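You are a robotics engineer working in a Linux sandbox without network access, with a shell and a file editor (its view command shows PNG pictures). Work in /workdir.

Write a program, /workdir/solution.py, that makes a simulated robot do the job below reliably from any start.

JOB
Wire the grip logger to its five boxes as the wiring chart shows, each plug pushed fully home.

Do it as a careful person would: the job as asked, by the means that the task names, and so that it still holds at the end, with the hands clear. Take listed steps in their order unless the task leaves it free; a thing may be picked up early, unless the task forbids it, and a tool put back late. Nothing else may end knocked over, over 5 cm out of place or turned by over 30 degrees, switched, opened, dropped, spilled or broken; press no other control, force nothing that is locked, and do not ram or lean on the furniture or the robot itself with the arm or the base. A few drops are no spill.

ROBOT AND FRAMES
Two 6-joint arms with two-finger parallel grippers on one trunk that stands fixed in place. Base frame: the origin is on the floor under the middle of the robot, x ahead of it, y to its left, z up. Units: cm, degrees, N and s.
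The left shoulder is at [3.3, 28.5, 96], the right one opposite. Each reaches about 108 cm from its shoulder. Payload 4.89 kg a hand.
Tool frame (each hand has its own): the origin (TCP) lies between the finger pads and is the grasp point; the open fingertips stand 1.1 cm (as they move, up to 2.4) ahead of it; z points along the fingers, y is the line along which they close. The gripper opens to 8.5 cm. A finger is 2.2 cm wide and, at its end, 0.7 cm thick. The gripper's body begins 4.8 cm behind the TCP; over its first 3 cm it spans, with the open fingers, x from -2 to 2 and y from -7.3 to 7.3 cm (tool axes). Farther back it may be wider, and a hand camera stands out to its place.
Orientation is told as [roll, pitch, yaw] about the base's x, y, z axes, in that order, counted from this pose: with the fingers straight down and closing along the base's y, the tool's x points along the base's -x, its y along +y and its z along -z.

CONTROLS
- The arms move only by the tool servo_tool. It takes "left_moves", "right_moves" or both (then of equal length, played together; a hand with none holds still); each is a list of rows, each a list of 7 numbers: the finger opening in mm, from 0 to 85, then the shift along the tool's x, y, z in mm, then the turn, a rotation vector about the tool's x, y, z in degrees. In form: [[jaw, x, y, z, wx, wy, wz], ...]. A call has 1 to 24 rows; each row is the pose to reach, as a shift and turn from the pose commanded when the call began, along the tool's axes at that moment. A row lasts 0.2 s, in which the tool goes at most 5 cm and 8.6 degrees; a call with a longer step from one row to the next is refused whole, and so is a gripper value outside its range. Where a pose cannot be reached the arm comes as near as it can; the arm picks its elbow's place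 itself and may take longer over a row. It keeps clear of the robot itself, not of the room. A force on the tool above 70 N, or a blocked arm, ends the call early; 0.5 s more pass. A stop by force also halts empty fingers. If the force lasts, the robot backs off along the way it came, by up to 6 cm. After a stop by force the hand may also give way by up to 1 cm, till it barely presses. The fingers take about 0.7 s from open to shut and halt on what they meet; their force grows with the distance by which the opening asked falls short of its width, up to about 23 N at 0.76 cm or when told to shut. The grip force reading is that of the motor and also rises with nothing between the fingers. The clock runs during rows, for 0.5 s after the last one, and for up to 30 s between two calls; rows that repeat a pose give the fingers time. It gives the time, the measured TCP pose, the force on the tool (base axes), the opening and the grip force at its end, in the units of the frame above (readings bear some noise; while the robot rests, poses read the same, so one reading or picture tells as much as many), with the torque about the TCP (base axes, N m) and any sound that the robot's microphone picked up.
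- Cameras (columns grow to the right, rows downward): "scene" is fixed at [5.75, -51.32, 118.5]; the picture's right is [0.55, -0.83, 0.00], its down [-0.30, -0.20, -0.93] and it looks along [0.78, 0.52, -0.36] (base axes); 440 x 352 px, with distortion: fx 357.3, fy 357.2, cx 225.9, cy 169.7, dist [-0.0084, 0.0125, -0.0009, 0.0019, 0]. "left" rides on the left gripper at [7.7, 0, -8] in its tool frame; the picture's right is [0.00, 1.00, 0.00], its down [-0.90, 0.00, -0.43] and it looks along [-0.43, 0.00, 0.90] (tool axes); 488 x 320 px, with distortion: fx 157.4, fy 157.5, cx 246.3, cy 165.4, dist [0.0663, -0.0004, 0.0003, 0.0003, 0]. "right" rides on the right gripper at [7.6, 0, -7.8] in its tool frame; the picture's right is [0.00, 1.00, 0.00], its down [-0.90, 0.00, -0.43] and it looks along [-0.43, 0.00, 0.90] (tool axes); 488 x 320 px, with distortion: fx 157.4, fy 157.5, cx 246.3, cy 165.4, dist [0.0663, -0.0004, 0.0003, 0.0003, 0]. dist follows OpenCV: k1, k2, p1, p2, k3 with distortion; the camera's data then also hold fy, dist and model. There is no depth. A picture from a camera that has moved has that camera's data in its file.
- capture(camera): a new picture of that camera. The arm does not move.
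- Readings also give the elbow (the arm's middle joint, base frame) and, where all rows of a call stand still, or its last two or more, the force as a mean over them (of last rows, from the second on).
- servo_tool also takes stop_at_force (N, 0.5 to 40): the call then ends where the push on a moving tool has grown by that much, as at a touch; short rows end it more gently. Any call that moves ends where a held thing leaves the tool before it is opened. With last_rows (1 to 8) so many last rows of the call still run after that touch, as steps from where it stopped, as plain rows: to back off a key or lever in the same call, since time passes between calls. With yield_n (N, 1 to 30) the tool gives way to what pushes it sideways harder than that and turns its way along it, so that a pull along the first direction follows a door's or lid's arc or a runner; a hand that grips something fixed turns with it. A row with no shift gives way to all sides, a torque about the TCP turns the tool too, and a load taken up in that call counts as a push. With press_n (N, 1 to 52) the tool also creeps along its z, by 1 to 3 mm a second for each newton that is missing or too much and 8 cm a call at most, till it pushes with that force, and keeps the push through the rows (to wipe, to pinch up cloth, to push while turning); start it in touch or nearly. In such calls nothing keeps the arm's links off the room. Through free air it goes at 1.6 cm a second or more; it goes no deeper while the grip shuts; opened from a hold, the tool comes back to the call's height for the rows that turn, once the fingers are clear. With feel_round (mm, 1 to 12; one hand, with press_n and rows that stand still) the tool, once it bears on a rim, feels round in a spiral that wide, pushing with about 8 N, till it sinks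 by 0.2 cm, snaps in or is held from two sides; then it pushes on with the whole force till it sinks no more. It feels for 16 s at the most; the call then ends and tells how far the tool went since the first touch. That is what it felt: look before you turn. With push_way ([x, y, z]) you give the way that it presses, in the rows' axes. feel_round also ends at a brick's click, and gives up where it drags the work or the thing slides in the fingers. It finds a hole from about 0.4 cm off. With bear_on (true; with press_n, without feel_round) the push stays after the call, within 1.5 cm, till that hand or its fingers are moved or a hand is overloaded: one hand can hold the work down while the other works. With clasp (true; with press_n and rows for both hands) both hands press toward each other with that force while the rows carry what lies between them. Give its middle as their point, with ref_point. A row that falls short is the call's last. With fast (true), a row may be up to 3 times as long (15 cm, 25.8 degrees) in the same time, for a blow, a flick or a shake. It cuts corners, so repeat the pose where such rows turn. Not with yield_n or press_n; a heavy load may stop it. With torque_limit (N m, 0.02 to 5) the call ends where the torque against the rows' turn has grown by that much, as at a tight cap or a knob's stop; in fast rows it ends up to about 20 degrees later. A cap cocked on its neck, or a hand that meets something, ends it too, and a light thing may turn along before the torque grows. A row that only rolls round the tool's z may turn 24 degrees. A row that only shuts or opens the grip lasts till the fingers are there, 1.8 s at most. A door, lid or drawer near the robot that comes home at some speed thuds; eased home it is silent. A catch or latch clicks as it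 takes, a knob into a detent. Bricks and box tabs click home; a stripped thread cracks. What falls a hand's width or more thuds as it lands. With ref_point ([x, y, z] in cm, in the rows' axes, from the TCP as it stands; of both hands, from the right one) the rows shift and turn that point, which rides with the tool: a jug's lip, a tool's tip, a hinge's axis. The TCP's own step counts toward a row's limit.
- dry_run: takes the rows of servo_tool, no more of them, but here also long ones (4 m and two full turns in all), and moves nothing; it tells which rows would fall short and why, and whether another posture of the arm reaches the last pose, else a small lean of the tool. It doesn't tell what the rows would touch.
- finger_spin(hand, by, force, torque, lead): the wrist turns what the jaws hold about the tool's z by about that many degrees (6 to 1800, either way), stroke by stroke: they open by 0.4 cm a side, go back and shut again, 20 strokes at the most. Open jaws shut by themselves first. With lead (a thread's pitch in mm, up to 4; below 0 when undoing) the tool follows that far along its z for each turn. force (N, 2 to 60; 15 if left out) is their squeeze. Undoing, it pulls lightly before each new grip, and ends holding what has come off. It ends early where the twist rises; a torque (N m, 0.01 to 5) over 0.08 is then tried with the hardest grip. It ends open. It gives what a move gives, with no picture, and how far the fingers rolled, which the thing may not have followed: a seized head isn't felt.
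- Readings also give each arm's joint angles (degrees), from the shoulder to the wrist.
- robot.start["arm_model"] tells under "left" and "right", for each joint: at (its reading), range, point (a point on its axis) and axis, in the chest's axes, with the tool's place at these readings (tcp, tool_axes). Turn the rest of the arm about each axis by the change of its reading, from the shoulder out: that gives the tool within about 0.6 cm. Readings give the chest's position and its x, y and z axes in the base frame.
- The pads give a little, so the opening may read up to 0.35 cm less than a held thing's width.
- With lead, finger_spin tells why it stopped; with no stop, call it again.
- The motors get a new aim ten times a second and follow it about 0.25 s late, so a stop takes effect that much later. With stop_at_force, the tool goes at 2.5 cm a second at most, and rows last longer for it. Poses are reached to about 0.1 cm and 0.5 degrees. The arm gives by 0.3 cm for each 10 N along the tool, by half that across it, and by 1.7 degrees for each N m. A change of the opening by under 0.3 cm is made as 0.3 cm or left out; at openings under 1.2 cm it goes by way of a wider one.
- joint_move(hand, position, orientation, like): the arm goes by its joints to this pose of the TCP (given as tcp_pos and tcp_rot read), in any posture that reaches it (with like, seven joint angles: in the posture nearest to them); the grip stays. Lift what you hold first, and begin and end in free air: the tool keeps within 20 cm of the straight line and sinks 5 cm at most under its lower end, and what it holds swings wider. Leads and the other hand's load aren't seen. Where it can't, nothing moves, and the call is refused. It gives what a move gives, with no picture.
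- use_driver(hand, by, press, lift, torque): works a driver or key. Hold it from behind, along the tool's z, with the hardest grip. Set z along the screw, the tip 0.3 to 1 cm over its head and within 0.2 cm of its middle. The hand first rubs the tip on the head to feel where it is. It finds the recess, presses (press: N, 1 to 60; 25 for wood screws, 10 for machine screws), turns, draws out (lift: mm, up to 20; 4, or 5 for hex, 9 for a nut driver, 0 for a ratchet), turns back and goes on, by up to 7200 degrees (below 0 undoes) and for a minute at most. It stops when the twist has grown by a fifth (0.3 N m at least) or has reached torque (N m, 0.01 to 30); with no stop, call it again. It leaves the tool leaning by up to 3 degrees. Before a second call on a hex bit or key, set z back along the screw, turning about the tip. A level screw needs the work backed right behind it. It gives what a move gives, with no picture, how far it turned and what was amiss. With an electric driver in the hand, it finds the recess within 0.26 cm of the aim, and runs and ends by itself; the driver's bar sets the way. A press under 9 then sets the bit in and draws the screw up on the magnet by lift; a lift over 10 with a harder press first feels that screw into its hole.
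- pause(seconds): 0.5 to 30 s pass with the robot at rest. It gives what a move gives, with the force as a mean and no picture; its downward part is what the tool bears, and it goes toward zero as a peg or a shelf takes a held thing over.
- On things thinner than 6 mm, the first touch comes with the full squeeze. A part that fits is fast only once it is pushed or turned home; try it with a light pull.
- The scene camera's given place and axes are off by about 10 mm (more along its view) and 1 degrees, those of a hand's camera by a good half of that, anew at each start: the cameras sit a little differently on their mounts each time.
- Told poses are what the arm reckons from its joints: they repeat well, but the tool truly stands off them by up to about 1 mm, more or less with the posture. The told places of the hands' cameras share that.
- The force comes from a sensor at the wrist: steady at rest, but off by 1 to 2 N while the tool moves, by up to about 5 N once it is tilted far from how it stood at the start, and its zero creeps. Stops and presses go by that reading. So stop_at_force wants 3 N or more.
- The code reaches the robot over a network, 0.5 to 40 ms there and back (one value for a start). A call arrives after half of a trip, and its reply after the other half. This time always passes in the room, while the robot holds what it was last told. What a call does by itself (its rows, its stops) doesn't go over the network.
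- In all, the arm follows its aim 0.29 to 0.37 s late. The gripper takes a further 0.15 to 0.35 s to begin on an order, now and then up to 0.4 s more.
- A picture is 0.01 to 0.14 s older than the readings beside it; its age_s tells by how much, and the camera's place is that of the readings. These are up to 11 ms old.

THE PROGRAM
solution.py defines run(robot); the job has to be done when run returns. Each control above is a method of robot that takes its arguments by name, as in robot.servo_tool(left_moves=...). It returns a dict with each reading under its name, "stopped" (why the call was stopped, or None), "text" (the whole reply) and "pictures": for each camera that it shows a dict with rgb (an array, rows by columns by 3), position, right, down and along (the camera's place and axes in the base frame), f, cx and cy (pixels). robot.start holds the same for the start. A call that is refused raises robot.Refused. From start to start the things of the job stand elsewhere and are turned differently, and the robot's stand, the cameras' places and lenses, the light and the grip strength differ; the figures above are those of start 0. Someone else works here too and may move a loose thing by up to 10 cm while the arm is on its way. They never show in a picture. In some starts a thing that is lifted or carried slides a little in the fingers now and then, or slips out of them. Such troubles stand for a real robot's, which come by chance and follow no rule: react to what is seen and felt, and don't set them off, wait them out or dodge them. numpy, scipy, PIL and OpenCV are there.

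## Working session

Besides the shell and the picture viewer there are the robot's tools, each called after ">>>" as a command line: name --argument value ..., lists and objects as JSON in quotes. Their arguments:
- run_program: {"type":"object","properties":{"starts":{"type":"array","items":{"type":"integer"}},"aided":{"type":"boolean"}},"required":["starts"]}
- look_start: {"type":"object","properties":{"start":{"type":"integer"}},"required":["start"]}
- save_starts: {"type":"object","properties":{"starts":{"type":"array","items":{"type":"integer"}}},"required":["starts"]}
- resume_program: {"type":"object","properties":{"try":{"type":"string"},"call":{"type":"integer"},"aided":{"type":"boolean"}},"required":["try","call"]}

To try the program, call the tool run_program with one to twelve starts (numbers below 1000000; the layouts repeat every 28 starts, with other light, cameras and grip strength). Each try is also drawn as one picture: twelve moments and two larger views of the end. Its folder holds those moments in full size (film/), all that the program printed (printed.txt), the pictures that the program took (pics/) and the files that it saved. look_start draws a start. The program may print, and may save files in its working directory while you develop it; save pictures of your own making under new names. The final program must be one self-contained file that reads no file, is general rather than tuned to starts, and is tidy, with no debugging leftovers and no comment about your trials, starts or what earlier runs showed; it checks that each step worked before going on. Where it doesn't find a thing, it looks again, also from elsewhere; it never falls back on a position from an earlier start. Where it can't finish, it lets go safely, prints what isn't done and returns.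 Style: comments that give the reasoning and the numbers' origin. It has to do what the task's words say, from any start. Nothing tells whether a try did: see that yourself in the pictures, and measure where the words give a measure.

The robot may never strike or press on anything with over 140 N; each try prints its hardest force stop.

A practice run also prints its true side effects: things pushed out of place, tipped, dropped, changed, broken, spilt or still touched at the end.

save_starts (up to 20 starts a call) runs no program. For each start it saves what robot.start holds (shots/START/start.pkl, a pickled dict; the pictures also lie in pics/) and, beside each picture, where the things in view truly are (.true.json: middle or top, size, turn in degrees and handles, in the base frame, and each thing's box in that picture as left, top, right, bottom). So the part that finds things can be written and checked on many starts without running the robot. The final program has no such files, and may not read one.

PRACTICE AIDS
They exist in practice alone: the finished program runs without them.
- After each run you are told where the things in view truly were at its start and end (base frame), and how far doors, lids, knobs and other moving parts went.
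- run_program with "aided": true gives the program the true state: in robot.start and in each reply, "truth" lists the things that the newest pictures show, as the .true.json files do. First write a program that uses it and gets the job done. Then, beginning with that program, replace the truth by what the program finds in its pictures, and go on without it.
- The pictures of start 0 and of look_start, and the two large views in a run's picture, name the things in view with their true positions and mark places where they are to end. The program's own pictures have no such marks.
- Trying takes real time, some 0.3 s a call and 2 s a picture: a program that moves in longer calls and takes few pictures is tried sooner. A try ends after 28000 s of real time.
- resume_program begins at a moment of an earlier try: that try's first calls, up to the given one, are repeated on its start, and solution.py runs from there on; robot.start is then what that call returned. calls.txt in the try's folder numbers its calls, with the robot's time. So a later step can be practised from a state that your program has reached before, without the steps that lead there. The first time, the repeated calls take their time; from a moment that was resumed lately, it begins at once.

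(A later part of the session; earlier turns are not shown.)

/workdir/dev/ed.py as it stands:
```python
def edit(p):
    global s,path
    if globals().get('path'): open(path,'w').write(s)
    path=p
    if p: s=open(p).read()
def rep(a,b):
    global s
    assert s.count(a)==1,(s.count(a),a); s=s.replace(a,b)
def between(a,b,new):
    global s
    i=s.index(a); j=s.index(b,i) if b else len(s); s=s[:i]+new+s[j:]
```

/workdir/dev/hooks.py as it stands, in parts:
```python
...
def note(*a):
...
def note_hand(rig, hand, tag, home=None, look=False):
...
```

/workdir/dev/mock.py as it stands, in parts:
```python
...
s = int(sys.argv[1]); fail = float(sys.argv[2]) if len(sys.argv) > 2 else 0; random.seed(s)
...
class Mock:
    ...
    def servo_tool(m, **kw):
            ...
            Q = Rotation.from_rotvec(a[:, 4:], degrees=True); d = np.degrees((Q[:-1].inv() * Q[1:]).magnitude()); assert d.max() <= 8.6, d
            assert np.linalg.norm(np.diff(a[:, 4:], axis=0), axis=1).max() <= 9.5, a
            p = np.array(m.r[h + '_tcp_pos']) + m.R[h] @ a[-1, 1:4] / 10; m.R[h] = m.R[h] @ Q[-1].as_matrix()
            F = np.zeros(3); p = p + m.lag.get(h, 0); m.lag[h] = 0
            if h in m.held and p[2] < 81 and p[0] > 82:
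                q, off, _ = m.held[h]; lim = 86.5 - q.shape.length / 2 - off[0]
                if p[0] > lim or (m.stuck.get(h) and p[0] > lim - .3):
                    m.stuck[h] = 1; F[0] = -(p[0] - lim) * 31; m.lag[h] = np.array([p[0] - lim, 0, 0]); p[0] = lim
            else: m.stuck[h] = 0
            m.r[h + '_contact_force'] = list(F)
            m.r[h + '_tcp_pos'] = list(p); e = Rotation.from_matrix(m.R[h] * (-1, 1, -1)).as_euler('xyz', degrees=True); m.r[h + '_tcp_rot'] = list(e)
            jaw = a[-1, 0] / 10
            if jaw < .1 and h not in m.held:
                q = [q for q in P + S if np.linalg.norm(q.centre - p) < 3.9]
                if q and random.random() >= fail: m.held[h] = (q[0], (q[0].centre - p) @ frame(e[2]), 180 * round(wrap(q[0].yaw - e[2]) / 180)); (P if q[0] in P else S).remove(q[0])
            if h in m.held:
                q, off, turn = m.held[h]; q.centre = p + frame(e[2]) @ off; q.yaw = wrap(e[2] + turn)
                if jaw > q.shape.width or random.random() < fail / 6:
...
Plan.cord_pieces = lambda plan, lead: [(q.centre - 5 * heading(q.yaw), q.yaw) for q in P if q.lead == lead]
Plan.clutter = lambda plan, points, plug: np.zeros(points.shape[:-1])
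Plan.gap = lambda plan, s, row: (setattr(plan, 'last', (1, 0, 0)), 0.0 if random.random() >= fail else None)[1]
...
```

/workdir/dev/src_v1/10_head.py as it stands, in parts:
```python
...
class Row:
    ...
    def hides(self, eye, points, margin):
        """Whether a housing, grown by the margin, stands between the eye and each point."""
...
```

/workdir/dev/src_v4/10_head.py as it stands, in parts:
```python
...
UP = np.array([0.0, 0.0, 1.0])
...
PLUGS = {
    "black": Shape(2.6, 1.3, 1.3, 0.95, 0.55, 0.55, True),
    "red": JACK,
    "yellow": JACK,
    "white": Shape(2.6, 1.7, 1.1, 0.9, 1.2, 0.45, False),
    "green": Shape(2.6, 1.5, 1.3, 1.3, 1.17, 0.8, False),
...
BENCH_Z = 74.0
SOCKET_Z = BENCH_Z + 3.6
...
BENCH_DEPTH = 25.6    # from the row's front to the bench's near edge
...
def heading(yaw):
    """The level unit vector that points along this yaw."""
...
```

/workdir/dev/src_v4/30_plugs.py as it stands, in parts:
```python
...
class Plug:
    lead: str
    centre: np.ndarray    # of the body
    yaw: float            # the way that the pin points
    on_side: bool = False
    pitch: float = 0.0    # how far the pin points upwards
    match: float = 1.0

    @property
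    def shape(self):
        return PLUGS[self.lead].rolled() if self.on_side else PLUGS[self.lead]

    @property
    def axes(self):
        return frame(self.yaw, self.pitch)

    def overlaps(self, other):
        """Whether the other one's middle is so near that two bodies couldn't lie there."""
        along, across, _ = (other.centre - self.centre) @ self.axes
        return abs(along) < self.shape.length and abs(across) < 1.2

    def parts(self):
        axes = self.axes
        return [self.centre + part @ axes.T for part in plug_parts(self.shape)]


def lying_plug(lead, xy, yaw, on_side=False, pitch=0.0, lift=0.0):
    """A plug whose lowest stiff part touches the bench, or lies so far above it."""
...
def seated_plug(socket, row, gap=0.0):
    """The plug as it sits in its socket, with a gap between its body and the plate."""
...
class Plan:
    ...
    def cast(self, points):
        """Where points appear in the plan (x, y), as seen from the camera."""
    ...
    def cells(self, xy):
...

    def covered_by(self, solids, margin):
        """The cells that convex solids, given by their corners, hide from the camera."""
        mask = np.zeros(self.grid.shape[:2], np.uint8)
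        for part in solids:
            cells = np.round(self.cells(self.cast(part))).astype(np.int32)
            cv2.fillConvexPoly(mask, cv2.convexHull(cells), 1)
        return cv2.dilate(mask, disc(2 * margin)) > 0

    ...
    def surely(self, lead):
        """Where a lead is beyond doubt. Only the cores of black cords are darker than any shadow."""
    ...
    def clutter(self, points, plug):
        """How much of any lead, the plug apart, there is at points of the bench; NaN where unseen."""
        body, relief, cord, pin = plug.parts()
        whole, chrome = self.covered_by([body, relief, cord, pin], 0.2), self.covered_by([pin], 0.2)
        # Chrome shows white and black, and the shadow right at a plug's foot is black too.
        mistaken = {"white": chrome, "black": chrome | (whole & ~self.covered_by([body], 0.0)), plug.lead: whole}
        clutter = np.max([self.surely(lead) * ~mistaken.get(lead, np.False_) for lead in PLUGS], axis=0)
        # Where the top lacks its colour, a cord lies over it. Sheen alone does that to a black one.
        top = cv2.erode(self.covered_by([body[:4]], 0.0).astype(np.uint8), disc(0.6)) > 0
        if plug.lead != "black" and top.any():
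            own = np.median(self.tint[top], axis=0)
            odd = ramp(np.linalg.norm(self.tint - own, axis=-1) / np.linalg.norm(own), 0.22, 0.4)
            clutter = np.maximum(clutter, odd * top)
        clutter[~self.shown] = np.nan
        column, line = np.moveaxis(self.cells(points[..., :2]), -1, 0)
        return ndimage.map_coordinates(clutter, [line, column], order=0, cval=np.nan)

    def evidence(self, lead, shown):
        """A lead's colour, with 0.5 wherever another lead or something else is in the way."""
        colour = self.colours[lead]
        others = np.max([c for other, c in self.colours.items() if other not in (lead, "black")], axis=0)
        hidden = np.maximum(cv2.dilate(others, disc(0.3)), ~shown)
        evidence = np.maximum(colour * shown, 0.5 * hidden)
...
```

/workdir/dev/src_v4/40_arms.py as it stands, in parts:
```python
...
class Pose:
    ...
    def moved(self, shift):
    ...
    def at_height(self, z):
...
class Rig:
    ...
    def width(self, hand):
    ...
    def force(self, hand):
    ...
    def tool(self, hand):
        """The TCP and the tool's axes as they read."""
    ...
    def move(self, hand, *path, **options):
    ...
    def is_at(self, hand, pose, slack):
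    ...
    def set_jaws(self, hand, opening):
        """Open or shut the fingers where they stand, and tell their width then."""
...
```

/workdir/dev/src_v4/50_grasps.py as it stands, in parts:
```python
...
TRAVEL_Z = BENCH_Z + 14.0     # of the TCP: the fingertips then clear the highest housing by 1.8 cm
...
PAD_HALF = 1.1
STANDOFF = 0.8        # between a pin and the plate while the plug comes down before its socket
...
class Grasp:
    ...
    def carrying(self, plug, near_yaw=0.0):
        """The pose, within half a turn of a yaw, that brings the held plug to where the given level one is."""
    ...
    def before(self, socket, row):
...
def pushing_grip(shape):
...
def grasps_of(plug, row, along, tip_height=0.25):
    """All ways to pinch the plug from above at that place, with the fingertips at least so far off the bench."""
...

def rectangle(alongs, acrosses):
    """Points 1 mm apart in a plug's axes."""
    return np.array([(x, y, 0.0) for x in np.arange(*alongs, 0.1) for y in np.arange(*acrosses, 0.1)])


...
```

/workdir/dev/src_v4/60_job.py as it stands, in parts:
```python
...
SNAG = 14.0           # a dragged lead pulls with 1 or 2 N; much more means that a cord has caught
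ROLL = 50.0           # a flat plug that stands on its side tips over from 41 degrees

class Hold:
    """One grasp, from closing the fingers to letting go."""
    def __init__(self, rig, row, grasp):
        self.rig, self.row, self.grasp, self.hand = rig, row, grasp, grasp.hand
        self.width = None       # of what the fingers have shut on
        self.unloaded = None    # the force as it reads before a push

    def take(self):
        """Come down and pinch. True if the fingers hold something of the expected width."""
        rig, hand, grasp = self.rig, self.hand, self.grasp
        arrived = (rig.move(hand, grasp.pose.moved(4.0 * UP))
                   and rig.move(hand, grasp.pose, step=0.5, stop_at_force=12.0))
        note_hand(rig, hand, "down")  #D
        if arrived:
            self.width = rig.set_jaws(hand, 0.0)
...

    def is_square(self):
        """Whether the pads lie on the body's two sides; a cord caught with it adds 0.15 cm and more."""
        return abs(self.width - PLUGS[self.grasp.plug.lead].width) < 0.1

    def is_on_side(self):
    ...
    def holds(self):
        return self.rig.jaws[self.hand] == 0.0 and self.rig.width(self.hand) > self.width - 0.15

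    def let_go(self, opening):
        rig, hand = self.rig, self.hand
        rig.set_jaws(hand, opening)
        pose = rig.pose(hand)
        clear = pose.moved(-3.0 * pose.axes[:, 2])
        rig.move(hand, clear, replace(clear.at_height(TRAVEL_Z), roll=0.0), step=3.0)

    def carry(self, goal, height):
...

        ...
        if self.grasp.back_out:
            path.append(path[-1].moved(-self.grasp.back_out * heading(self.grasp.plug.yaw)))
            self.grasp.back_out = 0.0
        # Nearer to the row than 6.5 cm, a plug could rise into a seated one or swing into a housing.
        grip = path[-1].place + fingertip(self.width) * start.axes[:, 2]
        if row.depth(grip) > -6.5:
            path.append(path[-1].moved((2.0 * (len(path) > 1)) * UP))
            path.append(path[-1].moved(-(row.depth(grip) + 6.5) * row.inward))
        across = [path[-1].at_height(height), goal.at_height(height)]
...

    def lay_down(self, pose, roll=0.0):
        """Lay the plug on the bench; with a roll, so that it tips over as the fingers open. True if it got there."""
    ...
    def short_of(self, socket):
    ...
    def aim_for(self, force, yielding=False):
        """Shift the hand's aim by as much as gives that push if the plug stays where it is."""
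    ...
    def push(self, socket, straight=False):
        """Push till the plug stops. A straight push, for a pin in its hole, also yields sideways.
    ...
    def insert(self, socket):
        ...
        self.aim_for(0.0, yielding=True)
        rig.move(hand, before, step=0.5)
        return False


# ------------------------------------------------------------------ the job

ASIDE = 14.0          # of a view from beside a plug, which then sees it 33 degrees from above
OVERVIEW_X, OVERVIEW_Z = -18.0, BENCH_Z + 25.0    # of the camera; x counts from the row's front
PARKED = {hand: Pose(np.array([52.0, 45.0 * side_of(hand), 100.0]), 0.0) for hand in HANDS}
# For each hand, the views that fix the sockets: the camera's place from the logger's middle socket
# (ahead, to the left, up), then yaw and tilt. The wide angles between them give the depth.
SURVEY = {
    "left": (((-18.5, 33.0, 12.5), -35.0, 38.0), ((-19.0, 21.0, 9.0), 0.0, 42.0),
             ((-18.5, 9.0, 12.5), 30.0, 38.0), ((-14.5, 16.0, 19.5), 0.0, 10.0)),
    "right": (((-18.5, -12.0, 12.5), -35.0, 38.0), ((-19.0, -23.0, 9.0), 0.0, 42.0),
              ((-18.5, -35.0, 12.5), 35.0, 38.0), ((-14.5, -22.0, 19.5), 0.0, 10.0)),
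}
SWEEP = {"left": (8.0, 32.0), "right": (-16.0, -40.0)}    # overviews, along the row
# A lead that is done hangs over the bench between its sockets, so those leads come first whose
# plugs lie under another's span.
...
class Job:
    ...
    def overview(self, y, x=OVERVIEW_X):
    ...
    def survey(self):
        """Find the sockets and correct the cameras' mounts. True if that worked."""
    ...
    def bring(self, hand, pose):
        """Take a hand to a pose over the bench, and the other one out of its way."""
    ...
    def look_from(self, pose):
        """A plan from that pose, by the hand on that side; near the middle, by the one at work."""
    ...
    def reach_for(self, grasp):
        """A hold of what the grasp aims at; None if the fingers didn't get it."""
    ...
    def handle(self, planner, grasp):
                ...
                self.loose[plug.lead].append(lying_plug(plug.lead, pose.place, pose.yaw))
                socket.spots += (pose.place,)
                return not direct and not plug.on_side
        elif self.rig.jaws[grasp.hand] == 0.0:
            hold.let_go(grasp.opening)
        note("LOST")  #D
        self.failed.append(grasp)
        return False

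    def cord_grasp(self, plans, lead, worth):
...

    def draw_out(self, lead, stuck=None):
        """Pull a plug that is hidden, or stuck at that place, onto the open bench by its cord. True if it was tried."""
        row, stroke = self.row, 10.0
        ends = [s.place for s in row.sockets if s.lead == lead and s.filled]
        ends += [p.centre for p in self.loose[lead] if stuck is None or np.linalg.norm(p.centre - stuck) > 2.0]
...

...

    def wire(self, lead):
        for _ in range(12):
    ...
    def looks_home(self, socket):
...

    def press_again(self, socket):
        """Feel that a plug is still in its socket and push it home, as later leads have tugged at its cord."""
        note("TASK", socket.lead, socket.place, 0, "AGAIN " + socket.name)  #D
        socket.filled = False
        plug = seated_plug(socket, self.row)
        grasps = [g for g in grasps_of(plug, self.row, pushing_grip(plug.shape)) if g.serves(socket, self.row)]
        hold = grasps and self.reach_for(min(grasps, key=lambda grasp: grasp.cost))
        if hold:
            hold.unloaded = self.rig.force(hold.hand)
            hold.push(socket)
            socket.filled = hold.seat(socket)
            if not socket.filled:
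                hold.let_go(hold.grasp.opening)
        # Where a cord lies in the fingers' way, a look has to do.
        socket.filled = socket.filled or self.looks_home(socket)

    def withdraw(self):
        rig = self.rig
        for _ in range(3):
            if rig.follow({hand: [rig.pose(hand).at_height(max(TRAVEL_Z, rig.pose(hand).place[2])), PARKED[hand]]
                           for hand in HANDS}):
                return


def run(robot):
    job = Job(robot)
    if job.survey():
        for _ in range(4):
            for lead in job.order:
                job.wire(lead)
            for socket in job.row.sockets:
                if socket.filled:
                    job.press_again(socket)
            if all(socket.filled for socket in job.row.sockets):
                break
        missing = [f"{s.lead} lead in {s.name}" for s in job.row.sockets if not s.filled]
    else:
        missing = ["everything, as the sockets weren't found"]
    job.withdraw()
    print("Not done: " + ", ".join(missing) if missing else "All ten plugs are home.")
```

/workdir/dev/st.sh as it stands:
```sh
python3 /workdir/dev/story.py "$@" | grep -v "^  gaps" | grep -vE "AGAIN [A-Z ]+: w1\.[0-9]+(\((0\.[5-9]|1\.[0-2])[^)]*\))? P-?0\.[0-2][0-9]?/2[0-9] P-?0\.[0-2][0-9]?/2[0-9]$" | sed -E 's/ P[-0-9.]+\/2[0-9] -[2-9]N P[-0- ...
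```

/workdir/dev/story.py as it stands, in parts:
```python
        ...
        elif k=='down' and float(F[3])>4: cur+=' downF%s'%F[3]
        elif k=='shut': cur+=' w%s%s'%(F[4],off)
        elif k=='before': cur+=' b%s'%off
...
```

```bash
cd /workdir && cat > /tmp/e.py <<'E'
exec(open('/workdir/dev/ed.py').read())
edit('/workdir/src/60_job.py')
rep('''ROLL = 50.0 ''','''STRADDLE = 0.95       # an opening that passes a plug's relief, 0.86 thick, but not the slimmest body
ROLL = 50.0 ''')
rep('''        self.width = None       # of what the fingers have shut on
''','''        self.width = None       # of what the fingers have shut on; None while they are open
''')
between('''    def take(self):''','''    def is_square(self):''','''    def come_down(self, pose):
        arrived = (self.rig.move(self.hand, pose.moved(4.0 * UP))
                   and self.rig.move(self.hand, pose, step=0.5, stop_at_force=12.0))
        note_hand(self.rig, self.hand, "down")  #D
        return arrived

    def closes_to(self, opening):
        """Close the fingers that far. True if nothing holds them up; 0.17 cm short, they squeeze with 5 N."""
        free = self.rig.set_jaws(self.hand, opening) < opening + 0.17
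        note("    soft", round(self.rig.width(self.hand) - opening, 2), self.rig.reading[self.hand + "_finger_force"], opening)  #D
        note_hand(self.rig, self.hand, "HELDUP", look=True) if not free else 0  #D
        return free

    def take(self):
        """Come down and pinch. True if the fingers hold something of the expected width."""
        rig, hand, grasp = self.rig, self.hand, self.grasp
        # A cord that is crushed beside the plug can shoot out and jolt the arm, so the fingers feel for one first.
        if self.come_down(grasp.pose) and self.closes_to(grasp.gauge + 0.1 if grasp.on_body else STRADDLE):
            self.width = rig.set_jaws(hand, 0.0)
            note_hand(rig, hand, "shut", look=True)  #D
            grasp.offset[2] += grasp.pose.place[2] - rig.tool(hand)[0][2]
            expected = (self.is_square() or self.is_on_side()) if grasp.on_body else 0.15 < self.width < 1.0
            if expected and rig.is_at(hand, grasp.pose, 0.8):
                return True
        self.let_go(max(grasp.opening, rig.width(hand) + 0.5))
        return False

''')
rep("abs(self.width - PLUGS[self.grasp.plug.lead].width) < 0.1","abs(self.width - self.grasp.gauge) < 0.1")
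rep("return self.rig.jaws[self.hand] == 0.0 and self.rig.width","return self.width is not None and self.rig.width")
rep('''        rig.set_jaws(hand, opening)
        pose = rig.pose(hand)
''','''        rig.set_jaws(hand, opening)
        self.width, pose = None, rig.pose(hand)
''')
rep('''        rig.move(hand, before, step=0.5)
        return False
''','''        rig.move(hand, before, step=0.5)
        return False

    def press(self, socket):
        """Push on the back of a seated plug, with the fingers astride its relief, where nothing can slip.

        Gives how far the plug then stands out; None if the fingers didn't get behind it.
        """
        short = None
        if self.come_down(self.grasp.pose.moved(-STANDOFF * self.row.inward)):
            astride = self.closes_to(STRADDLE)
            self.width, self.unloaded = STRADDLE, self.rig.force(self.hand)
            self.push(socket, straight=True)
            short = self.short_of(socket) if astride else None
            note_hand(self.rig, self.hand, "pressed", look=True)  #D
            self.aim_for(0.0, yielding=True)
        self.let_go(self.grasp.opening)
        return short
''')
rep('''                socket.spots += (pose.place,)
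                return not direct and not plug.on_side
        elif self.rig.jaws[grasp.hand] == 0.0:
''','''                socket.spots += (pose.place,)
                if direct:
                    self.clear_way(socket)
                return not direct and not plug.on_side
        elif hold.width is not None:
''')
rep('''    def draw_out(self, lead, stuck=None):
        """Pull a plug that is hidden, or stuck at that place, onto the open bench by its cord. True if it was tried."""
        row, stroke = self.row, 10.0
''','''    def draw_out(self, lead, stuck=None, stroke=10.0):
        """Draw a cord onto the open bench, away from a place or from where a plug hides. True if it was tried."""
        row = self.row
''')
rep('''    def wire(self, lead):''','''    def clear_way(self, socket):
        """Draw away the cord that lies before a socket. If it arches up, a plug pinches it against the plate."""
        self.plans = [self.look_from(self.overview(socket.place[1], -9.0))]
        lead = self.plans[0].lead_at(socket.place + rectangle((-5.0, 0.0), (-1.2, 1.3)) @ self.row.axes.T)
        if lead:
            self.draw_out(lead, socket.place, 6.0)

    def wire(self, lead):''')
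between('''    def press_again(self, socket):''','''    def withdraw(self):''','''    def press_again(self, socket):
        """Push a plug home once more, as later leads have tugged at its cord. Gives what Hold.press gives."""
        note("TASK", socket.lead, socket.place, 0, "AGAIN " + socket.name)  #D
        socket.filled = False
        grasps = seated_grasps(socket, self.row, -socket.shape.length / 2 - PAD_HALF)
        for grasp in sorted(grasps, key=lambda grasp: grasp.cost + grasp.lean)[:1] * 3:
            self.rig.jaws[grasp.hand] = grasp.opening
            if self.bring(grasp.hand, grasp.pose.at_height(TRAVEL_Z)):
                short = Hold(self.rig, self.row, grasp).press(socket)
                if short is not None:
                    socket.filled = short > -0.4
                    return short if socket.filled else None
        # Where a cord lies in the fingers' way, a look has to do.
        socket.filled = self.looks_home(socket)
        return None

    def check(self):
        """Press all seated plugs, and give the sockets whose plugs won't go home."""
        shorts = {socket: self.press_again(socket) for socket in self.row.sockets if socket.filled}
        note("SHORTS", *["-" if s is None else "%.2f" % s for s in shorts.values()])  #D
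        shorts = {socket: short for socket, short in shorts.items() if short is not None}
        # A pinched cord keeps a plug 0.3 cm out. Comparing the plugs cancels the error of the row's place.
        return [socket for socket, short in shorts.items() if short > min(np.median([*shorts.values()]), 0.3) + 0.2]

    def take_out(self, socket):
        """Pull a plug that won't go home, lay it on the bench, and clear the way for another try."""
        note("TASK", socket.lead, socket.place, 0, "OUT " + socket.name)  #D
        socket.filled = False
        grasps = seated_grasps(socket, self.row, pushing_grip(socket.shape) - 0.3)
        hold = grasps and self.reach_for(min(grasps, key=lambda grasp: grasp.cost))
        socket.filled = not hold
        if hold:
            self.rig.move(hold.hand, hold.grasp.before(socket, self.row), step=0.5)
            spot = lying_plug(socket.lead, socket.place - BENCH_DEPTH / 2 * self.row.inward, 45.0 * socket.side)
            hold.lay_down(hold.grasp.carrying(spot))
            self.clear_way(socket)

''')
between('''def run(robot):''',None,'''def run(robot):
    job = Job(robot)
    if job.survey():
        proud = []
        for _ in range(4):
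            for socket in proud:
                job.take_out(socket)
            for lead in job.order:
                job.wire(lead)
            proud = job.check()
            missing = [f"{s.lead} lead in {s.name}" for s in job.row.sockets if not s.filled or s in proud]
            if not missing:
                break
    else:
        missing = ["everything, as the sockets weren't found"]
    job.withdraw()
    print("Not done: " + ", ".join(missing) if missing else "All ten plugs are home.")
''')
rep('''            path.append(path[-1].moved((2.0 * (len(path) > 1)) * UP))
''','''''')
rep('''            path.append(path[-1].moved(-self.grasp.back_out * heading(self.grasp.plug.yaw)))
            self.grasp.back_out = 0.0
''','''            path.append(path[-1].moved(-self.grasp.back_out * heading(self.grasp.plug.yaw)))
            path.append(path[-1].moved(2.0 * UP))
            self.grasp.back_out = 0.0
''')
edit('/workdir/src/50_grasps.py')
rep('''    @property
    def opening(self):
        return PLUGS[self.plug.lead].width + 2''','''    @property
    def gauge(self):
        """The width of the body as it has to be held."""
        return PLUGS[self.plug.lead].width

    @property
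    def opening(self):
        return self.gauge + 2''')
rep('''def rectangle(''','''def seated_grasps(socket, row, along):
    """All ways to take a seated plug from behind, with the fingertips 0.45 cm under its middle."""
    grasps = grasps_of(seated_plug(socket, row), row, along, SOCKET_Z - BENCH_Z - 0.45)
    return [grasp for grasp in grasps if not grasp.backwards and grasp.lean >= 0.0]


def rectangle(''')
edit('/workdir/src/30_plugs.py')
rep('''        clutter[~self.shown] = np.nan
        column, line = np.moveaxis(self.cells(points[..., :2]), -1, 0)
        return ndimage.map_coordinates(clutter, [line, column], order=0, cval=np.nan)
''','''        clutter[~self.shown] = np.nan
        return self.values_at(clutter, points[..., :2])

    def lead_at(self, points):
        """The lead that shows most at these points; None if the area is bare."""
        shares = {lead: np.nansum(self.values_at(self.surely(lead) * self.unseated, self.cast(points))) / len(points)
                  for lead in PLUGS}
        return max(shares, key=shares.get) if max(shares.values()) > 0.025 else None
''')
rep('''    def covered_by(self, solids, margin):''','''    def values_at(self, values, xy):
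        column, line = np.moveaxis(self.cells(xy), -1, 0)
        return ndimage.map_coordinates(values, [line, column], order=0, cval=np.nan)

    def covered_by(self, solids, margin):''')
edit('/workdir/dev/story.py')
rep("""        elif k=='shut':""","""        elif k=='soft' and float(w[3])>.1: cur+=' soft%s/%s'%(w[3],w[4])
        elif k=='SHORTS': cur+='\\n  SHORTS '+' '.join(w[3:])
        elif k=='shut':""")
edit('/workdir/dev/mock.py')
rep("""            else: m.stuck[h] = 0
""","""            elif h not in m.held and abs(a[-1, 0] - 9.5) < .01 and 79 < p[2] < 81:
                for q in S:
                    lim = 86.5 - q.shape.length - 1.1 - .12 - (.3 if random.random() < fail / 8 else 0)
                    if abs(q.centre[1] - p[1]) < 1 and p[0] > lim: F[0] = -(p[0] - lim) * 31; m.lag[h] = np.array([p[0] - lim, 0, 0]); p[0] = lim
            else: m.stuck[h] = 0
""")
rep("Plan.clutter =","Plan.lead_at = lambda plan, points: random.choice(list(PLUGS))\nPlan.clutter =")
edit(None)
E
python3 /tmp/e.py && sed -i 's/| grep -vE "AGAIN [^"]*" /| grep -vE "AGAIN [A-Z ]+: P-?0\\.[0-3][0-9]?\\\/2[0-9]$" /' dev/st.sh && cat dev/st.sh && python3 dev/build.py dev && export OMP_NUM_THREADS=1 OPENBLAS_NUM_THREADS=1 && (timeout 280 python3 dev/mock.py 3 0; cp /tmp/mock/dev.txt runs/mock/; bash dev/st.sh mock | tail -5;  timeout 280 python3 dev/mock.py 5 0.15; cp /tmp/mock/dev.txt runs/mock/; bash dev/st.sh mock | tail -25)
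```

```text
python3 /workdir/dev/story.py "$@" | grep -v "^  gaps" | grep -vE "AGAIN [A-Z ]+: P-?0\.[0-3][0-9]?\/2[0-9]$" | sed -E 's/ P[-0-9.]+\/2[0-9] -[2-9]N P[-0-9.]+\/2[0-9] P(-?0\.[0-2][0-9]?)\/2[0-9] OK/ ok/; s/STOP: it sank and bears aga //g; s/STOP: the force on the tool/Fstop/g; s/STOP: the held thing left t/left/g' | cut -c1-230
1775 lines
All ten plugs are home.
clock 630.4000000000024 calls 544 views 113
359 c311 b(72,16) 176 SUPPLY: v81 L 163 a-0.6 D/13 w1.3 b ok
396 c343 b(71,5) 174 POWER: v87 L -186 a-0.6 D w1.3 b ok
436 c376 r(75,33) 178 CH A: v93 L -170 a-0.4 D/12 w1.5 b ok
477 c410 r(75,44) 178 LEFT F: v99 L 178 a-0.4 D w1.5 b ok
  SHORTS 0.12 0.12 0.12 0.12 0.12 0.12 0.12 0.12 0.12 0.12
Not done: black lead in SUPPLY, red lead in CH A
clock 1805.7999999999804 calls 1619 views 371
934 c859 b(80,-3) 0 POWER: <n2 m0.80 p0 l0.0> v228 L 0 a-0.6 D {24 13 5 22 16} w1.3 b ok
963 c888 r(80,24) -156 CH A: <n3 m0.98 p6 l0.0> v233 L -156 t12 a-0.4 w1.5 lay(78,19,-156)
988 c907 r(77,18) -156 CH A: <n3 m0.98 p6 l0.0> v239 L -156 t12 a-0.4 w1.5 lay(78,9,-156)
1014 c926 r(77,9) -156 CH A: <n3 m0.98 p6 l0.0> v245 L -156 t12 a-0.4 w1.5 lay(73,3,-156)
1039 c945 r(72,3) -156 CH A: <n3 m0.98 p6 l0.0> v251 L -156 t18 a-0.4 D w1.5 b P0.23/24 -4N P0.23/24 FELL BLOCKED v255 lay(68,9,-156)
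1095 c984 b(86,-8) 6.0 DRAW: v251 L 0 a-3.0 {1 2 3 4 3} w0.0
1112 c996 r(67,9) -156 CH A: v262 L -156 t12 a-0.4 D w1.5 b P0.0/24 -4N P0.0/24 FELL BLOCKED v266 LOST
1161 c1041 r(75,35) -156 LEFT F: v274 L 24 a-0.4 B w1.5 lay(72,35,-40)
1187 c1070 r(72,35) 140 LEFT F: <n3 m0.99 p-12 l0.0> v285 L 140 t-6 a-0.4 D w1.5 b ok NOTFOUND
1244 c1116 r(0,0) 10.0 DRAW:
1265 c1136 b(86,-3) 0 AGAIN POWER: P-0.75/0
1312 c1176 y(86,-30) 0 AGAIN RIGHT F: P0.42/33
  SHORTS 0.12 0.12 - 0.12 0.12 0.12 0.42 0.12 0.12
1343 c1206 y(86,-30) 0 OUT RIGHT F: w1.5 lay(73,-30,-45)
1361 c1220 y(86,-30) 6.0 DRAW: v294 R -45 a-3.0 w0.0
1373 c1232 y(74,-30) -45 RIGHT F: v311 R -45 a-0.4 D w1.5 b ok
1408 c1265 b(80,-3) 0 POWER: <n2 m0.80 p6 l0.0> v317 L 0 t12 a1.3 {24 13 5 22 16} w1.3 lay(78,-10,-45)
1430 c1282 b(77,-9) -45 POWER: <n3 m0.91 p-12 l0.0> v322 R -45 t-6 a-0.6 D {12 7 4 10 4} w1.3 b ok NOTFOUND
1477 c1324 r(0,0) 10.0 DRAW:
  SHORTS 0.12 0.12 0.12 0.12 0.12 0.12 0.12 0.12 0.12 NOTFOUND
1590 c1426 r(0,0) 10.0 DRAW:
  SHORTS 0.12 0.12 0.12 0.12 0.12 0.12 0.12 0.12 0.12 NOTFOUND
1702 c1528 r(0,0) 10.0 DRAW:
1702 c1528 b(86,20) 0 AGAIN SUPPLY: P0.42/33
  SHORTS 0.42 0.12 0.12 0.12 0.12 0.12 0.12 0.12 0.12grep: warning: stray \ before /
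grep: warning: stray \ before /
```

```bash
cd /workdir && cat > /tmp/e.py <<'E'
exec(open('/workdir/dev/ed.py').read())
edit('/workdir/src/60_job.py')
rep('''        note("LOST")  #D
        self.failed.append(grasp)
        return False
''','''            if hold.unloaded is not None:
                # It left the fingers at the socket, and may hang in the hole.
                self.press_again(socket)
        note("LOST")  #D
        self.failed.append(grasp)
        return socket.filled
''')
edit(None)
E
python3 /tmp/e.py; sed -i 's|\\/2\[0-9\]\$" |/[23][0-9]$" |' dev/st.sh; python3 dev/build.py dev; bash dev/st.sh mock | tail -2
```

```text
1778 lines
1702 c1528 b(86,20) 0 AGAIN SUPPLY: P0.42/33
  SHORTS 0.42 0.12 0.12 0.12 0.12 0.12 0.12 0.12 0.12
```

>>> run_program --starts '[59,80,61,62,63,64,65,66]' --aided true

```text
start 59: the program ran to its end; ended at 1775 s after 1076 calls; force stops 0; side effects: none; picture: runs/020_start59/film.png
truly, at the start (base frame, cm): black lead middle [79.2, 12.8, 74.7]; black plug middle [71.4, 4.6, 74.6], turned 84.0 degrees; black plug middle [72.4, 15.9, 74.7], turned 86.0 degrees; red lead middle [82.6, 35.4, 74.3]; red plug middle [74.0, 32.7, 74.7], turned 88.0 degrees; red plug middle [74.4, 44.1, 74.7], turned 88.0 degrees; yellow lead middle [84.5, 2.4, 76.2]; yellow plug middle [81.6, -4.4, 74.7], turned 103.0 degrees; yellow plug middle [79.0, 6.7, 74.8], turned 103.0 degrees; white lead middle [75.4, -28.7, 74.2]; white plug middle [69.9, -36.9, 74.5], turned 111.0 degrees; white plug middle [65.9, -26.2, 74.5], turned 111.0 degrees; green lead middle [79.9, -15.8, 74.3]; green plug middle [71.2, -19.9, 74.6], turned 61.0 degrees; green plug middle [76.7, -9.9, 74.6], turned 61.0 degrees
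truly, at the end (base frame, cm): black lead middle [80.1, 11.0, 75.7]; black plug middle [85.2, 14.7, 74.7], turned -124.0 degrees; black plug middle [84.1, 10.8, 75.2], turned -140.0 degrees; red lead middle [75.9, 14.5, 75.5]; red plug middle [85.9, 7.4, 77.6], turned -90.0 degrees; red plug middle [85.9, 22.5, 77.6], turned -90.0 degrees; yellow lead middle [81.6, -6.2, 77.6]; yellow plug middle [85.9, -15.5, 77.6], turned -90.0 degrees; yellow plug middle [85.9, 3.0, 77.6], turned -90.0 degrees; white lead middle [76.1, -13.5, 75.3]; white plug middle [85.0, -25.5, 77.6], turned -90.0 degrees; white plug middle [85.1, -1.4, 77.6], turned -90.0 degrees; green lead middle [79.4, -20.0, 76.2]; green plug middle [85.3, -35.5, 77.6], turned -90.0 degrees; green plug middle [85.3, -5.8, 77.6], turned -90.0 degrees
Not done: black lead in SUPPLY, black lead in POWER

start 80: the program ran to its end; ended at 1431 s after 889 calls; force stops 0; side effects: none; picture: runs/020_start80/film.png
truly, at the start (base frame, cm): black lead middle [76.8, 12.1, 74.4]; black plug middle [67.9, 4.3, 74.6], turned 62.0 degrees; black plug middle [72.4, 17.9, 74.9], turned 41.0 degrees; red lead middle [89.1, 44.8, 74.3]; red plug middle [79.5, 39.1, 74.7], turned 90.0 degrees; red plug middle [79.4, 50.5, 74.7], turned 90.0 degrees; yellow lead middle [85.6, -4.1, 78.4]; yellow plug middle [78.5, -4.1, 74.7], turned 76.0 degrees; yellow plug middle [81.2, 7.0, 74.7], turned 76.0 degrees; white lead middle [81.7, -40.4, 74.2]; white plug middle [73.8, -46.2, 74.5], turned 91.0 degrees; white plug middle [73.6, -34.8, 74.5], turned 91.0 degrees; green lead middle [77.3, -15.2, 74.2]; green plug middle [68.5, -19.3, 74.6], turned 79.0 degrees; green plug middle [70.6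, -8.1, 74.6], turned 79.0 degrees
truly, at the end (base frame, cm): black lead middle [78.7, 24.4, 75.9]; black plug middle [85.1, 11.8, 77.6], turned -90.0 degrees; black plug middle [85.1, 34.5, 77.6], turned -90.0 degrees; red lead middle [80.3, 18.9, 75.5]; red plug middle [85.9, 7.4, 77.6], turned -90.0 degrees; red plug middle [85.9, 22.5, 77.6], turned -90.0 degrees; yellow lead middle [79.2, -6.8, 78.0]; yellow plug middle [85.9, -15.5, 77.6], turned -90.0 degrees; yellow plug middle [85.9, 2.9, 77.6], turned 89.0 degrees; white lead middle [77.8, -14.3, 75.8]; white plug middle [85.0, -25.5, 77.6], turned -90.0 degrees; white plug middle [85.0, -1.4, 77.6], turned -90.0 degrees; green lead middle [77.4, -20.6, 75.2]; green plug middle [85.2, -35.5, 77.6], turned -90.0 degrees; green plug middle [85.2, -5.8, 77.6], turned -91.0 degrees
All ten plugs are home.

start 61: the program ran to its end; ended at 1080 s after 658 calls; force stops 0; side effects: none; picture: runs/020_start61/film.png
truly, at the start (base frame, cm): black lead middle [81.8, 12.6, 74.2]; black plug middle [76.5, 6.4, 74.6], turned 98.0 degrees; black plug middle [74.9, 17.7, 74.6], turned 98.0 degrees; red lead middle [84.6, 28.1, 74.3]; red plug middle [78.7, 23.9, 74.8], turned 114.0 degrees; red plug middle [74.0, 34.3, 74.7], turned 114.0 degrees; yellow lead middle [82.6, -4.4, 74.3]; yellow plug middle [75.2, -9.2, 74.7], turned 77.0 degrees; yellow plug middle [77.8, 1.9, 74.7], turned 77.0 degrees; white lead middle [82.8, -38.7, 74.4]; white plug middle [80.5, -48.6, 74.5], turned 108.0 degrees; white plug middle [78.8, -41.1, 74.8], turned 134.0 degrees; green lead middle [82.8, -21.1, 74.7]; green plug middle [84.4, -27.3, 74.7], turned 121.0 degrees; green plug middle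 [78.6, -17.4, 74.6], turned 120.0 degrees
truly, at the end (base frame, cm): black lead middle [77.2, 17.4, 75.6]; black plug middle [85.1, 6.7, 77.6], turned -88.0 degrees; black plug middle [85.1, 29.5, 77.6], turned -90.0 degrees; red lead middle [76.2, 9.1, 75.6]; red plug middle [85.9, 2.4, 77.6], turned -90.0 degrees; red plug middle [85.9, 17.5, 77.6], turned -90.0 degrees; yellow lead middle [77.2, -11.4, 75.4]; yellow plug middle [85.9, -20.5, 77.6], turned -91.0 degrees; yellow plug middle [85.9, -2.0, 77.6], turned -90.0 degrees; white lead middle [80.3, -21.2, 76.8]; white plug middle [85.0, -30.5, 77.6], turned -90.0 degrees; white plug middle [85.0, -6.5, 77.6], turned -87.0 degrees; green lead middle [78.5, -26.6, 76.0]; green plug middle [85.2, -40.5, 77.6], turned -91.0 degrees; green plug middle [85.2, -10.8, 77.6], turned -90.0 degrees
All ten plugs are home.

start 62: the program ran to its end; ended at 918 s after 516 calls; force stops 0; side effects: none; picture: runs/020_start62/film.png
truly, at the start (base frame, cm): black lead middle [77.3, 7.5, 74.4]; black plug middle [68.2, 4.3, 74.6], turned 68.0 degrees; black plug middle [70.5, 15.6, 74.6], turned 78.0 degrees; red lead middle [82.3, 38.5, 74.3]; red plug middle [75.4, 29.8, 74.7], turned 111.0 degrees; red plug middle [71.3, 40.4, 74.7], turned 111.0 degrees; yellow lead middle [76.3, 5.3, 74.3]; yellow plug middle [66.7, -0.4, 74.7], turned 88.0 degrees; yellow plug middle [67.1, 11.0, 74.7], turned 91.0 degrees; white lead middle [83.0, -38.7, 74.4]; white plug middle [80.3, -43.9, 74.5], turned 81.0 degrees; white plug middle [82.0, -32.7, 74.5], turned 81.0 degrees; green lead middle [81.8, -20.8, 74.3]; green plug middle [79.7, -28.3, 74.6], turned 101.0 degrees; green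 plug middle [77.5, -17.1, 74.6], turned 101.0 degrees
truly, at the end (base frame, cm): black lead middle [79.6, 11.9, 75.9]; black plug middle [85.1, 6.7, 77.6], turned -89.0 degrees; black plug middle [85.1, 29.4, 77.6], turned -90.0 degrees; red lead middle [75.4, 9.8, 75.6]; red plug middle [85.9, 2.4, 77.6], turned -90.0 degrees; red plug middle [85.9, 17.5, 77.6], turned -90.0 degrees; yellow lead middle [79.1, -5.2, 76.1]; yellow plug middle [85.9, -20.5, 77.6], turned -90.0 degrees; yellow plug middle [85.9, -2.0, 77.6], turned -90.0 degrees; white lead middle [77.9, -16.7, 76.1]; white plug middle [85.0, -30.5, 77.6], turned -90.0 degrees; white plug middle [85.0, -6.5, 77.5], turned -87.0 degrees; green lead middle [79.0, -25.7, 76.3]; green plug middle [85.2, -40.6, 77.6], turned -90.0 degrees; green plug middle [85.2, -10.8, 77.6], turned -89.0 degrees
All ten plugs are home.

start 63: the program ran to its end; ended at 905 s after 534 calls; force stops 0; side effects: none; picture: runs/020_start63/film.png
truly, at the start (base frame, cm): black lead middle [76.9, 20.1, 74.3]; black plug middle [69.3, 13.8, 74.7], turned 95.0 degrees; black plug middle [68.3, 24.9, 74.6], turned 96.0 degrees; red lead middle [81.6, 36.2, 74.3]; red plug middle [71.1, 32.2, 74.7], turned 80.0 degrees; red plug middle [73.1, 43.5, 74.7], turned 80.0 degrees; yellow lead middle [77.1, 12.6, 74.3]; yellow plug middle [67.9, 6.4, 74.7], turned 91.0 degrees; yellow plug middle [67.6, 17.9, 74.8], turned 95.0 degrees; white lead middle [77.5, -27.2, 74.2]; white plug middle [73.8, -36.3, 74.5], turned 122.0 degrees; white plug middle [67.7, -26.7, 74.5], turned 123.0 degrees; green lead middle [78.7, -5.2, 74.2]; green plug middle [76.3, -14.6, 74.6], turned 129.0 degrees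; green plug middle [69.0, -5.7, 74.6], turned 129.0 degrees
truly, at the end (base frame, cm): black lead middle [79.5, 17.3, 76.0]; black plug middle [85.1, 11.8, 77.6], turned -90.0 degrees; black plug middle [85.1, 34.5, 77.6], turned -90.0 degrees; red lead middle [75.4, 14.8, 75.4]; red plug middle [85.9, 7.4, 77.6], turned -90.0 degrees; red plug middle [85.9, 22.5, 77.6], turned -90.0 degrees; yellow lead middle [75.9, -4.5, 75.2]; yellow plug middle [85.9, -15.5, 77.6], turned -90.0 degrees; yellow plug middle [85.9, 3.0, 77.6], turned -90.0 degrees; white lead middle [76.0, -13.5, 75.4]; white plug middle [85.0, -1.5, 77.6], turned -90.0 degrees; green lead middle [78.2, -20.5, 76.0]; green plug middle [85.2, -35.5, 77.6], turned -90.0 degrees; green plug middle [85.2, -5.8, 77.6], turned -90.0 degrees
All ten plugs are home.

start 64: the program ran to its end; ended at 912 s after 540 calls; force stops 0; side effects: none; picture: runs/020_start64/film.png
truly, at the start (base frame, cm): black lead middle [79.2, 20.8, 74.3]; black plug middle [75.8, 18.1, 75.0], turned 119.0 degrees; black plug middle [69.5, 27.4, 74.6], turned 121.0 degrees; red lead middle [89.0, 40.4, 74.3]; red plug middle [80.5, 33.1, 74.7], turned 100.0 degrees; red plug middle [78.5, 44.4, 74.7], turned 100.0 degrees; yellow lead middle [83.6, -4.3, 74.7]; yellow plug middle [80.2, -10.7, 74.7], turned 93.0 degrees; yellow plug middle [79.5, 0.7, 74.7], turned 94.0 degrees; white lead middle [78.1, -41.9, 74.2]; white plug middle [70.4, -48.1, 74.5], turned 94.0 degrees; white plug middle [69.7, -36.7, 74.5], turned 94.0 degrees; green lead middle [79.1, -19.9, 74.2]; green plug middle [75.1, -26.8, 74.6], turned 123.0 degrees; green plug middle [69.0, -17.2, 74.6], turned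 123.0 degrees
truly, at the end (base frame, cm): black lead middle [78.6, 16.6, 75.7]; black plug middle [85.1, 6.7, 77.6], turned -89.0 degrees; black plug middle [85.1, 29.5, 77.6], turned -90.0 degrees; red lead middle [75.5, 9.8, 75.4]; red plug middle [85.9, 2.4, 77.6], turned -90.0 degrees; red plug middle [85.9, 17.5, 77.6], turned -90.0 degrees; yellow lead middle [80.1, -14.8, 76.2]; yellow plug middle [85.9, -20.5, 77.6], turned -90.0 degrees; yellow plug middle [85.9, -2.0, 77.6], turned -90.0 degrees; white lead middle [75.7, -18.7, 75.7]; white plug middle [85.0, -30.5, 77.6], turned -90.0 degrees; white plug middle [85.0, -6.5, 77.6], turned -89.0 degrees; green lead middle [77.2, -25.7, 75.3]; green plug middle [85.2, -40.5, 77.6], turned -91.0 degrees; green plug middle [85.2, -10.8, 77.6], turned -90.0 degrees
All ten plugs are home.

start 65: the program ran to its end; ended at 1612 s after 1023 calls; force stops 0; side effects: none; picture: runs/020_start65/film.png
truly, at the start (base frame, cm): black lead middle [81.6, 17.9, 74.2]; black plug middle [73.9, 12.6, 74.6], turned 73.0 degrees; black plug middle [77.3, 23.5, 74.6], turned 73.0 degrees; red lead middle [77.7, 36.6, 74.8]; red plug middle [76.3, 30.1, 74.7], turned 95.0 degrees; red plug middle [75.2, 42.6, 74.7], turned -152.0 degrees; yellow lead middle [83.2, 0.7, 74.4]; yellow plug middle [78.4, -3.9, 74.7], turned 85.0 degrees; yellow plug middle [79.3, 7.5, 74.7], turned 85.0 degrees; white lead middle [82.8, -31.8, 74.7]; white plug middle [82.5, -37.1, 74.6], turned 121.0 degrees; white plug middle [76.7, -27.3, 74.5], turned 121.0 degrees; green lead middle [80.1, -15.2, 74.2]; green plug middle [73.7, -22.5, 74.6], turned 103.0 degrees; green plug middle [71.1, -11.4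, 74.6], turned 103.0 degrees
truly, at the end (base frame, cm): black lead middle [77.2, 23.1, 75.4]; black plug middle [85.0, 11.7, 77.6], turned -88.0 degrees; black plug middle [85.1, 34.5, 77.6], turned -90.0 degrees; red lead middle [81.2, 19.4, 76.3]; red plug middle [85.9, 7.3, 77.6], turned -90.0 degrees; red plug middle [85.6, 22.5, 77.6], turned -90.0 degrees; yellow lead middle [77.0, -6.6, 75.6]; yellow plug middle [85.9, -15.5, 77.6], turned -90.0 degrees; yellow plug middle [85.9, 3.0, 77.6], turned -90.0 degrees; white lead middle [80.7, -17.1, 77.4]; white plug middle [85.0, -25.5, 77.6], turned -90.0 degrees; white plug middle [85.0, -1.5, 77.6], turned -90.0 degrees; green lead middle [77.8, -20.4, 75.6]; green plug middle [85.2, -35.5, 77.6], turned -90.0 degrees; green plug middle [85.2, -5.8, 77.6], turned -90.0 degrees
Not done: red lead in LEFT FINGER

start 66: the program ran to its end; ended at 859 s after 527 calls; force stops 0; side effects: none; picture: runs/020_start66/film.png
truly, at the start (base frame, cm): black lead middle [75.3, 3.3, 74.2]; black plug middle [67.7, -3.0, 74.6], turned 95.0 degrees; black plug middle [66.7, 8.3, 74.6], turned 95.0 degrees; red lead middle [77.0, 33.9, 74.3]; red plug middle [67.1, 28.7, 74.7], turned 87.0 degrees; red plug middle [67.7, 40.0, 74.7], turned 87.0 degrees; yellow lead middle [81.0, -4.4, 74.3]; yellow plug middle [75.5, -10.1, 74.7], turned 120.0 degrees; yellow plug middle [72.7, 2.2, 74.7], turned 114.0 degrees; white lead middle [79.4, -34.9, 74.3]; white plug middle [75.5, -44.1, 74.5], turned 120.0 degrees; white plug middle [69.6, -34.4, 74.5], turned 125.0 degrees; green lead middle [78.8, -24.4, 74.3]; green plug middle [68.6, -25.0, 74.7], turned 57.0 degrees; green plug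 middle [75.4, -15.7, 74.6], turned 60.0 degrees
truly, at the end (base frame, cm): black lead middle [76.1, 18.3, 75.4]; black plug middle [85.1, 6.7, 77.6], turned -89.0 degrees; black plug middle [85.1, 29.5, 77.6], turned -90.0 degrees; red lead middle [75.3, 9.8, 75.5]; red plug middle [85.9, 2.4, 77.6], turned -90.0 degrees; red plug middle [85.9, 17.5, 77.6], turned -91.0 degrees; yellow lead middle [77.7, -12.5, 76.0]; yellow plug middle [85.9, -20.5, 77.6], turned -90.0 degrees; yellow plug middle [85.9, -2.0, 77.6], turned -90.0 degrees; white lead middle [76.5, -18.9, 75.6]; white plug middle [85.0, -30.5, 77.6], turned -90.0 degrees; white plug middle [85.0, -6.4, 77.6], turned -90.0 degrees; green lead middle [77.9, -25.2, 75.6]; green plug middle [85.2, -40.5, 77.6], turned -90.0 degrees; green plug middle [85.2, -10.8, 77.6], turned -90.0 degrees
All ten plugs are home.
```

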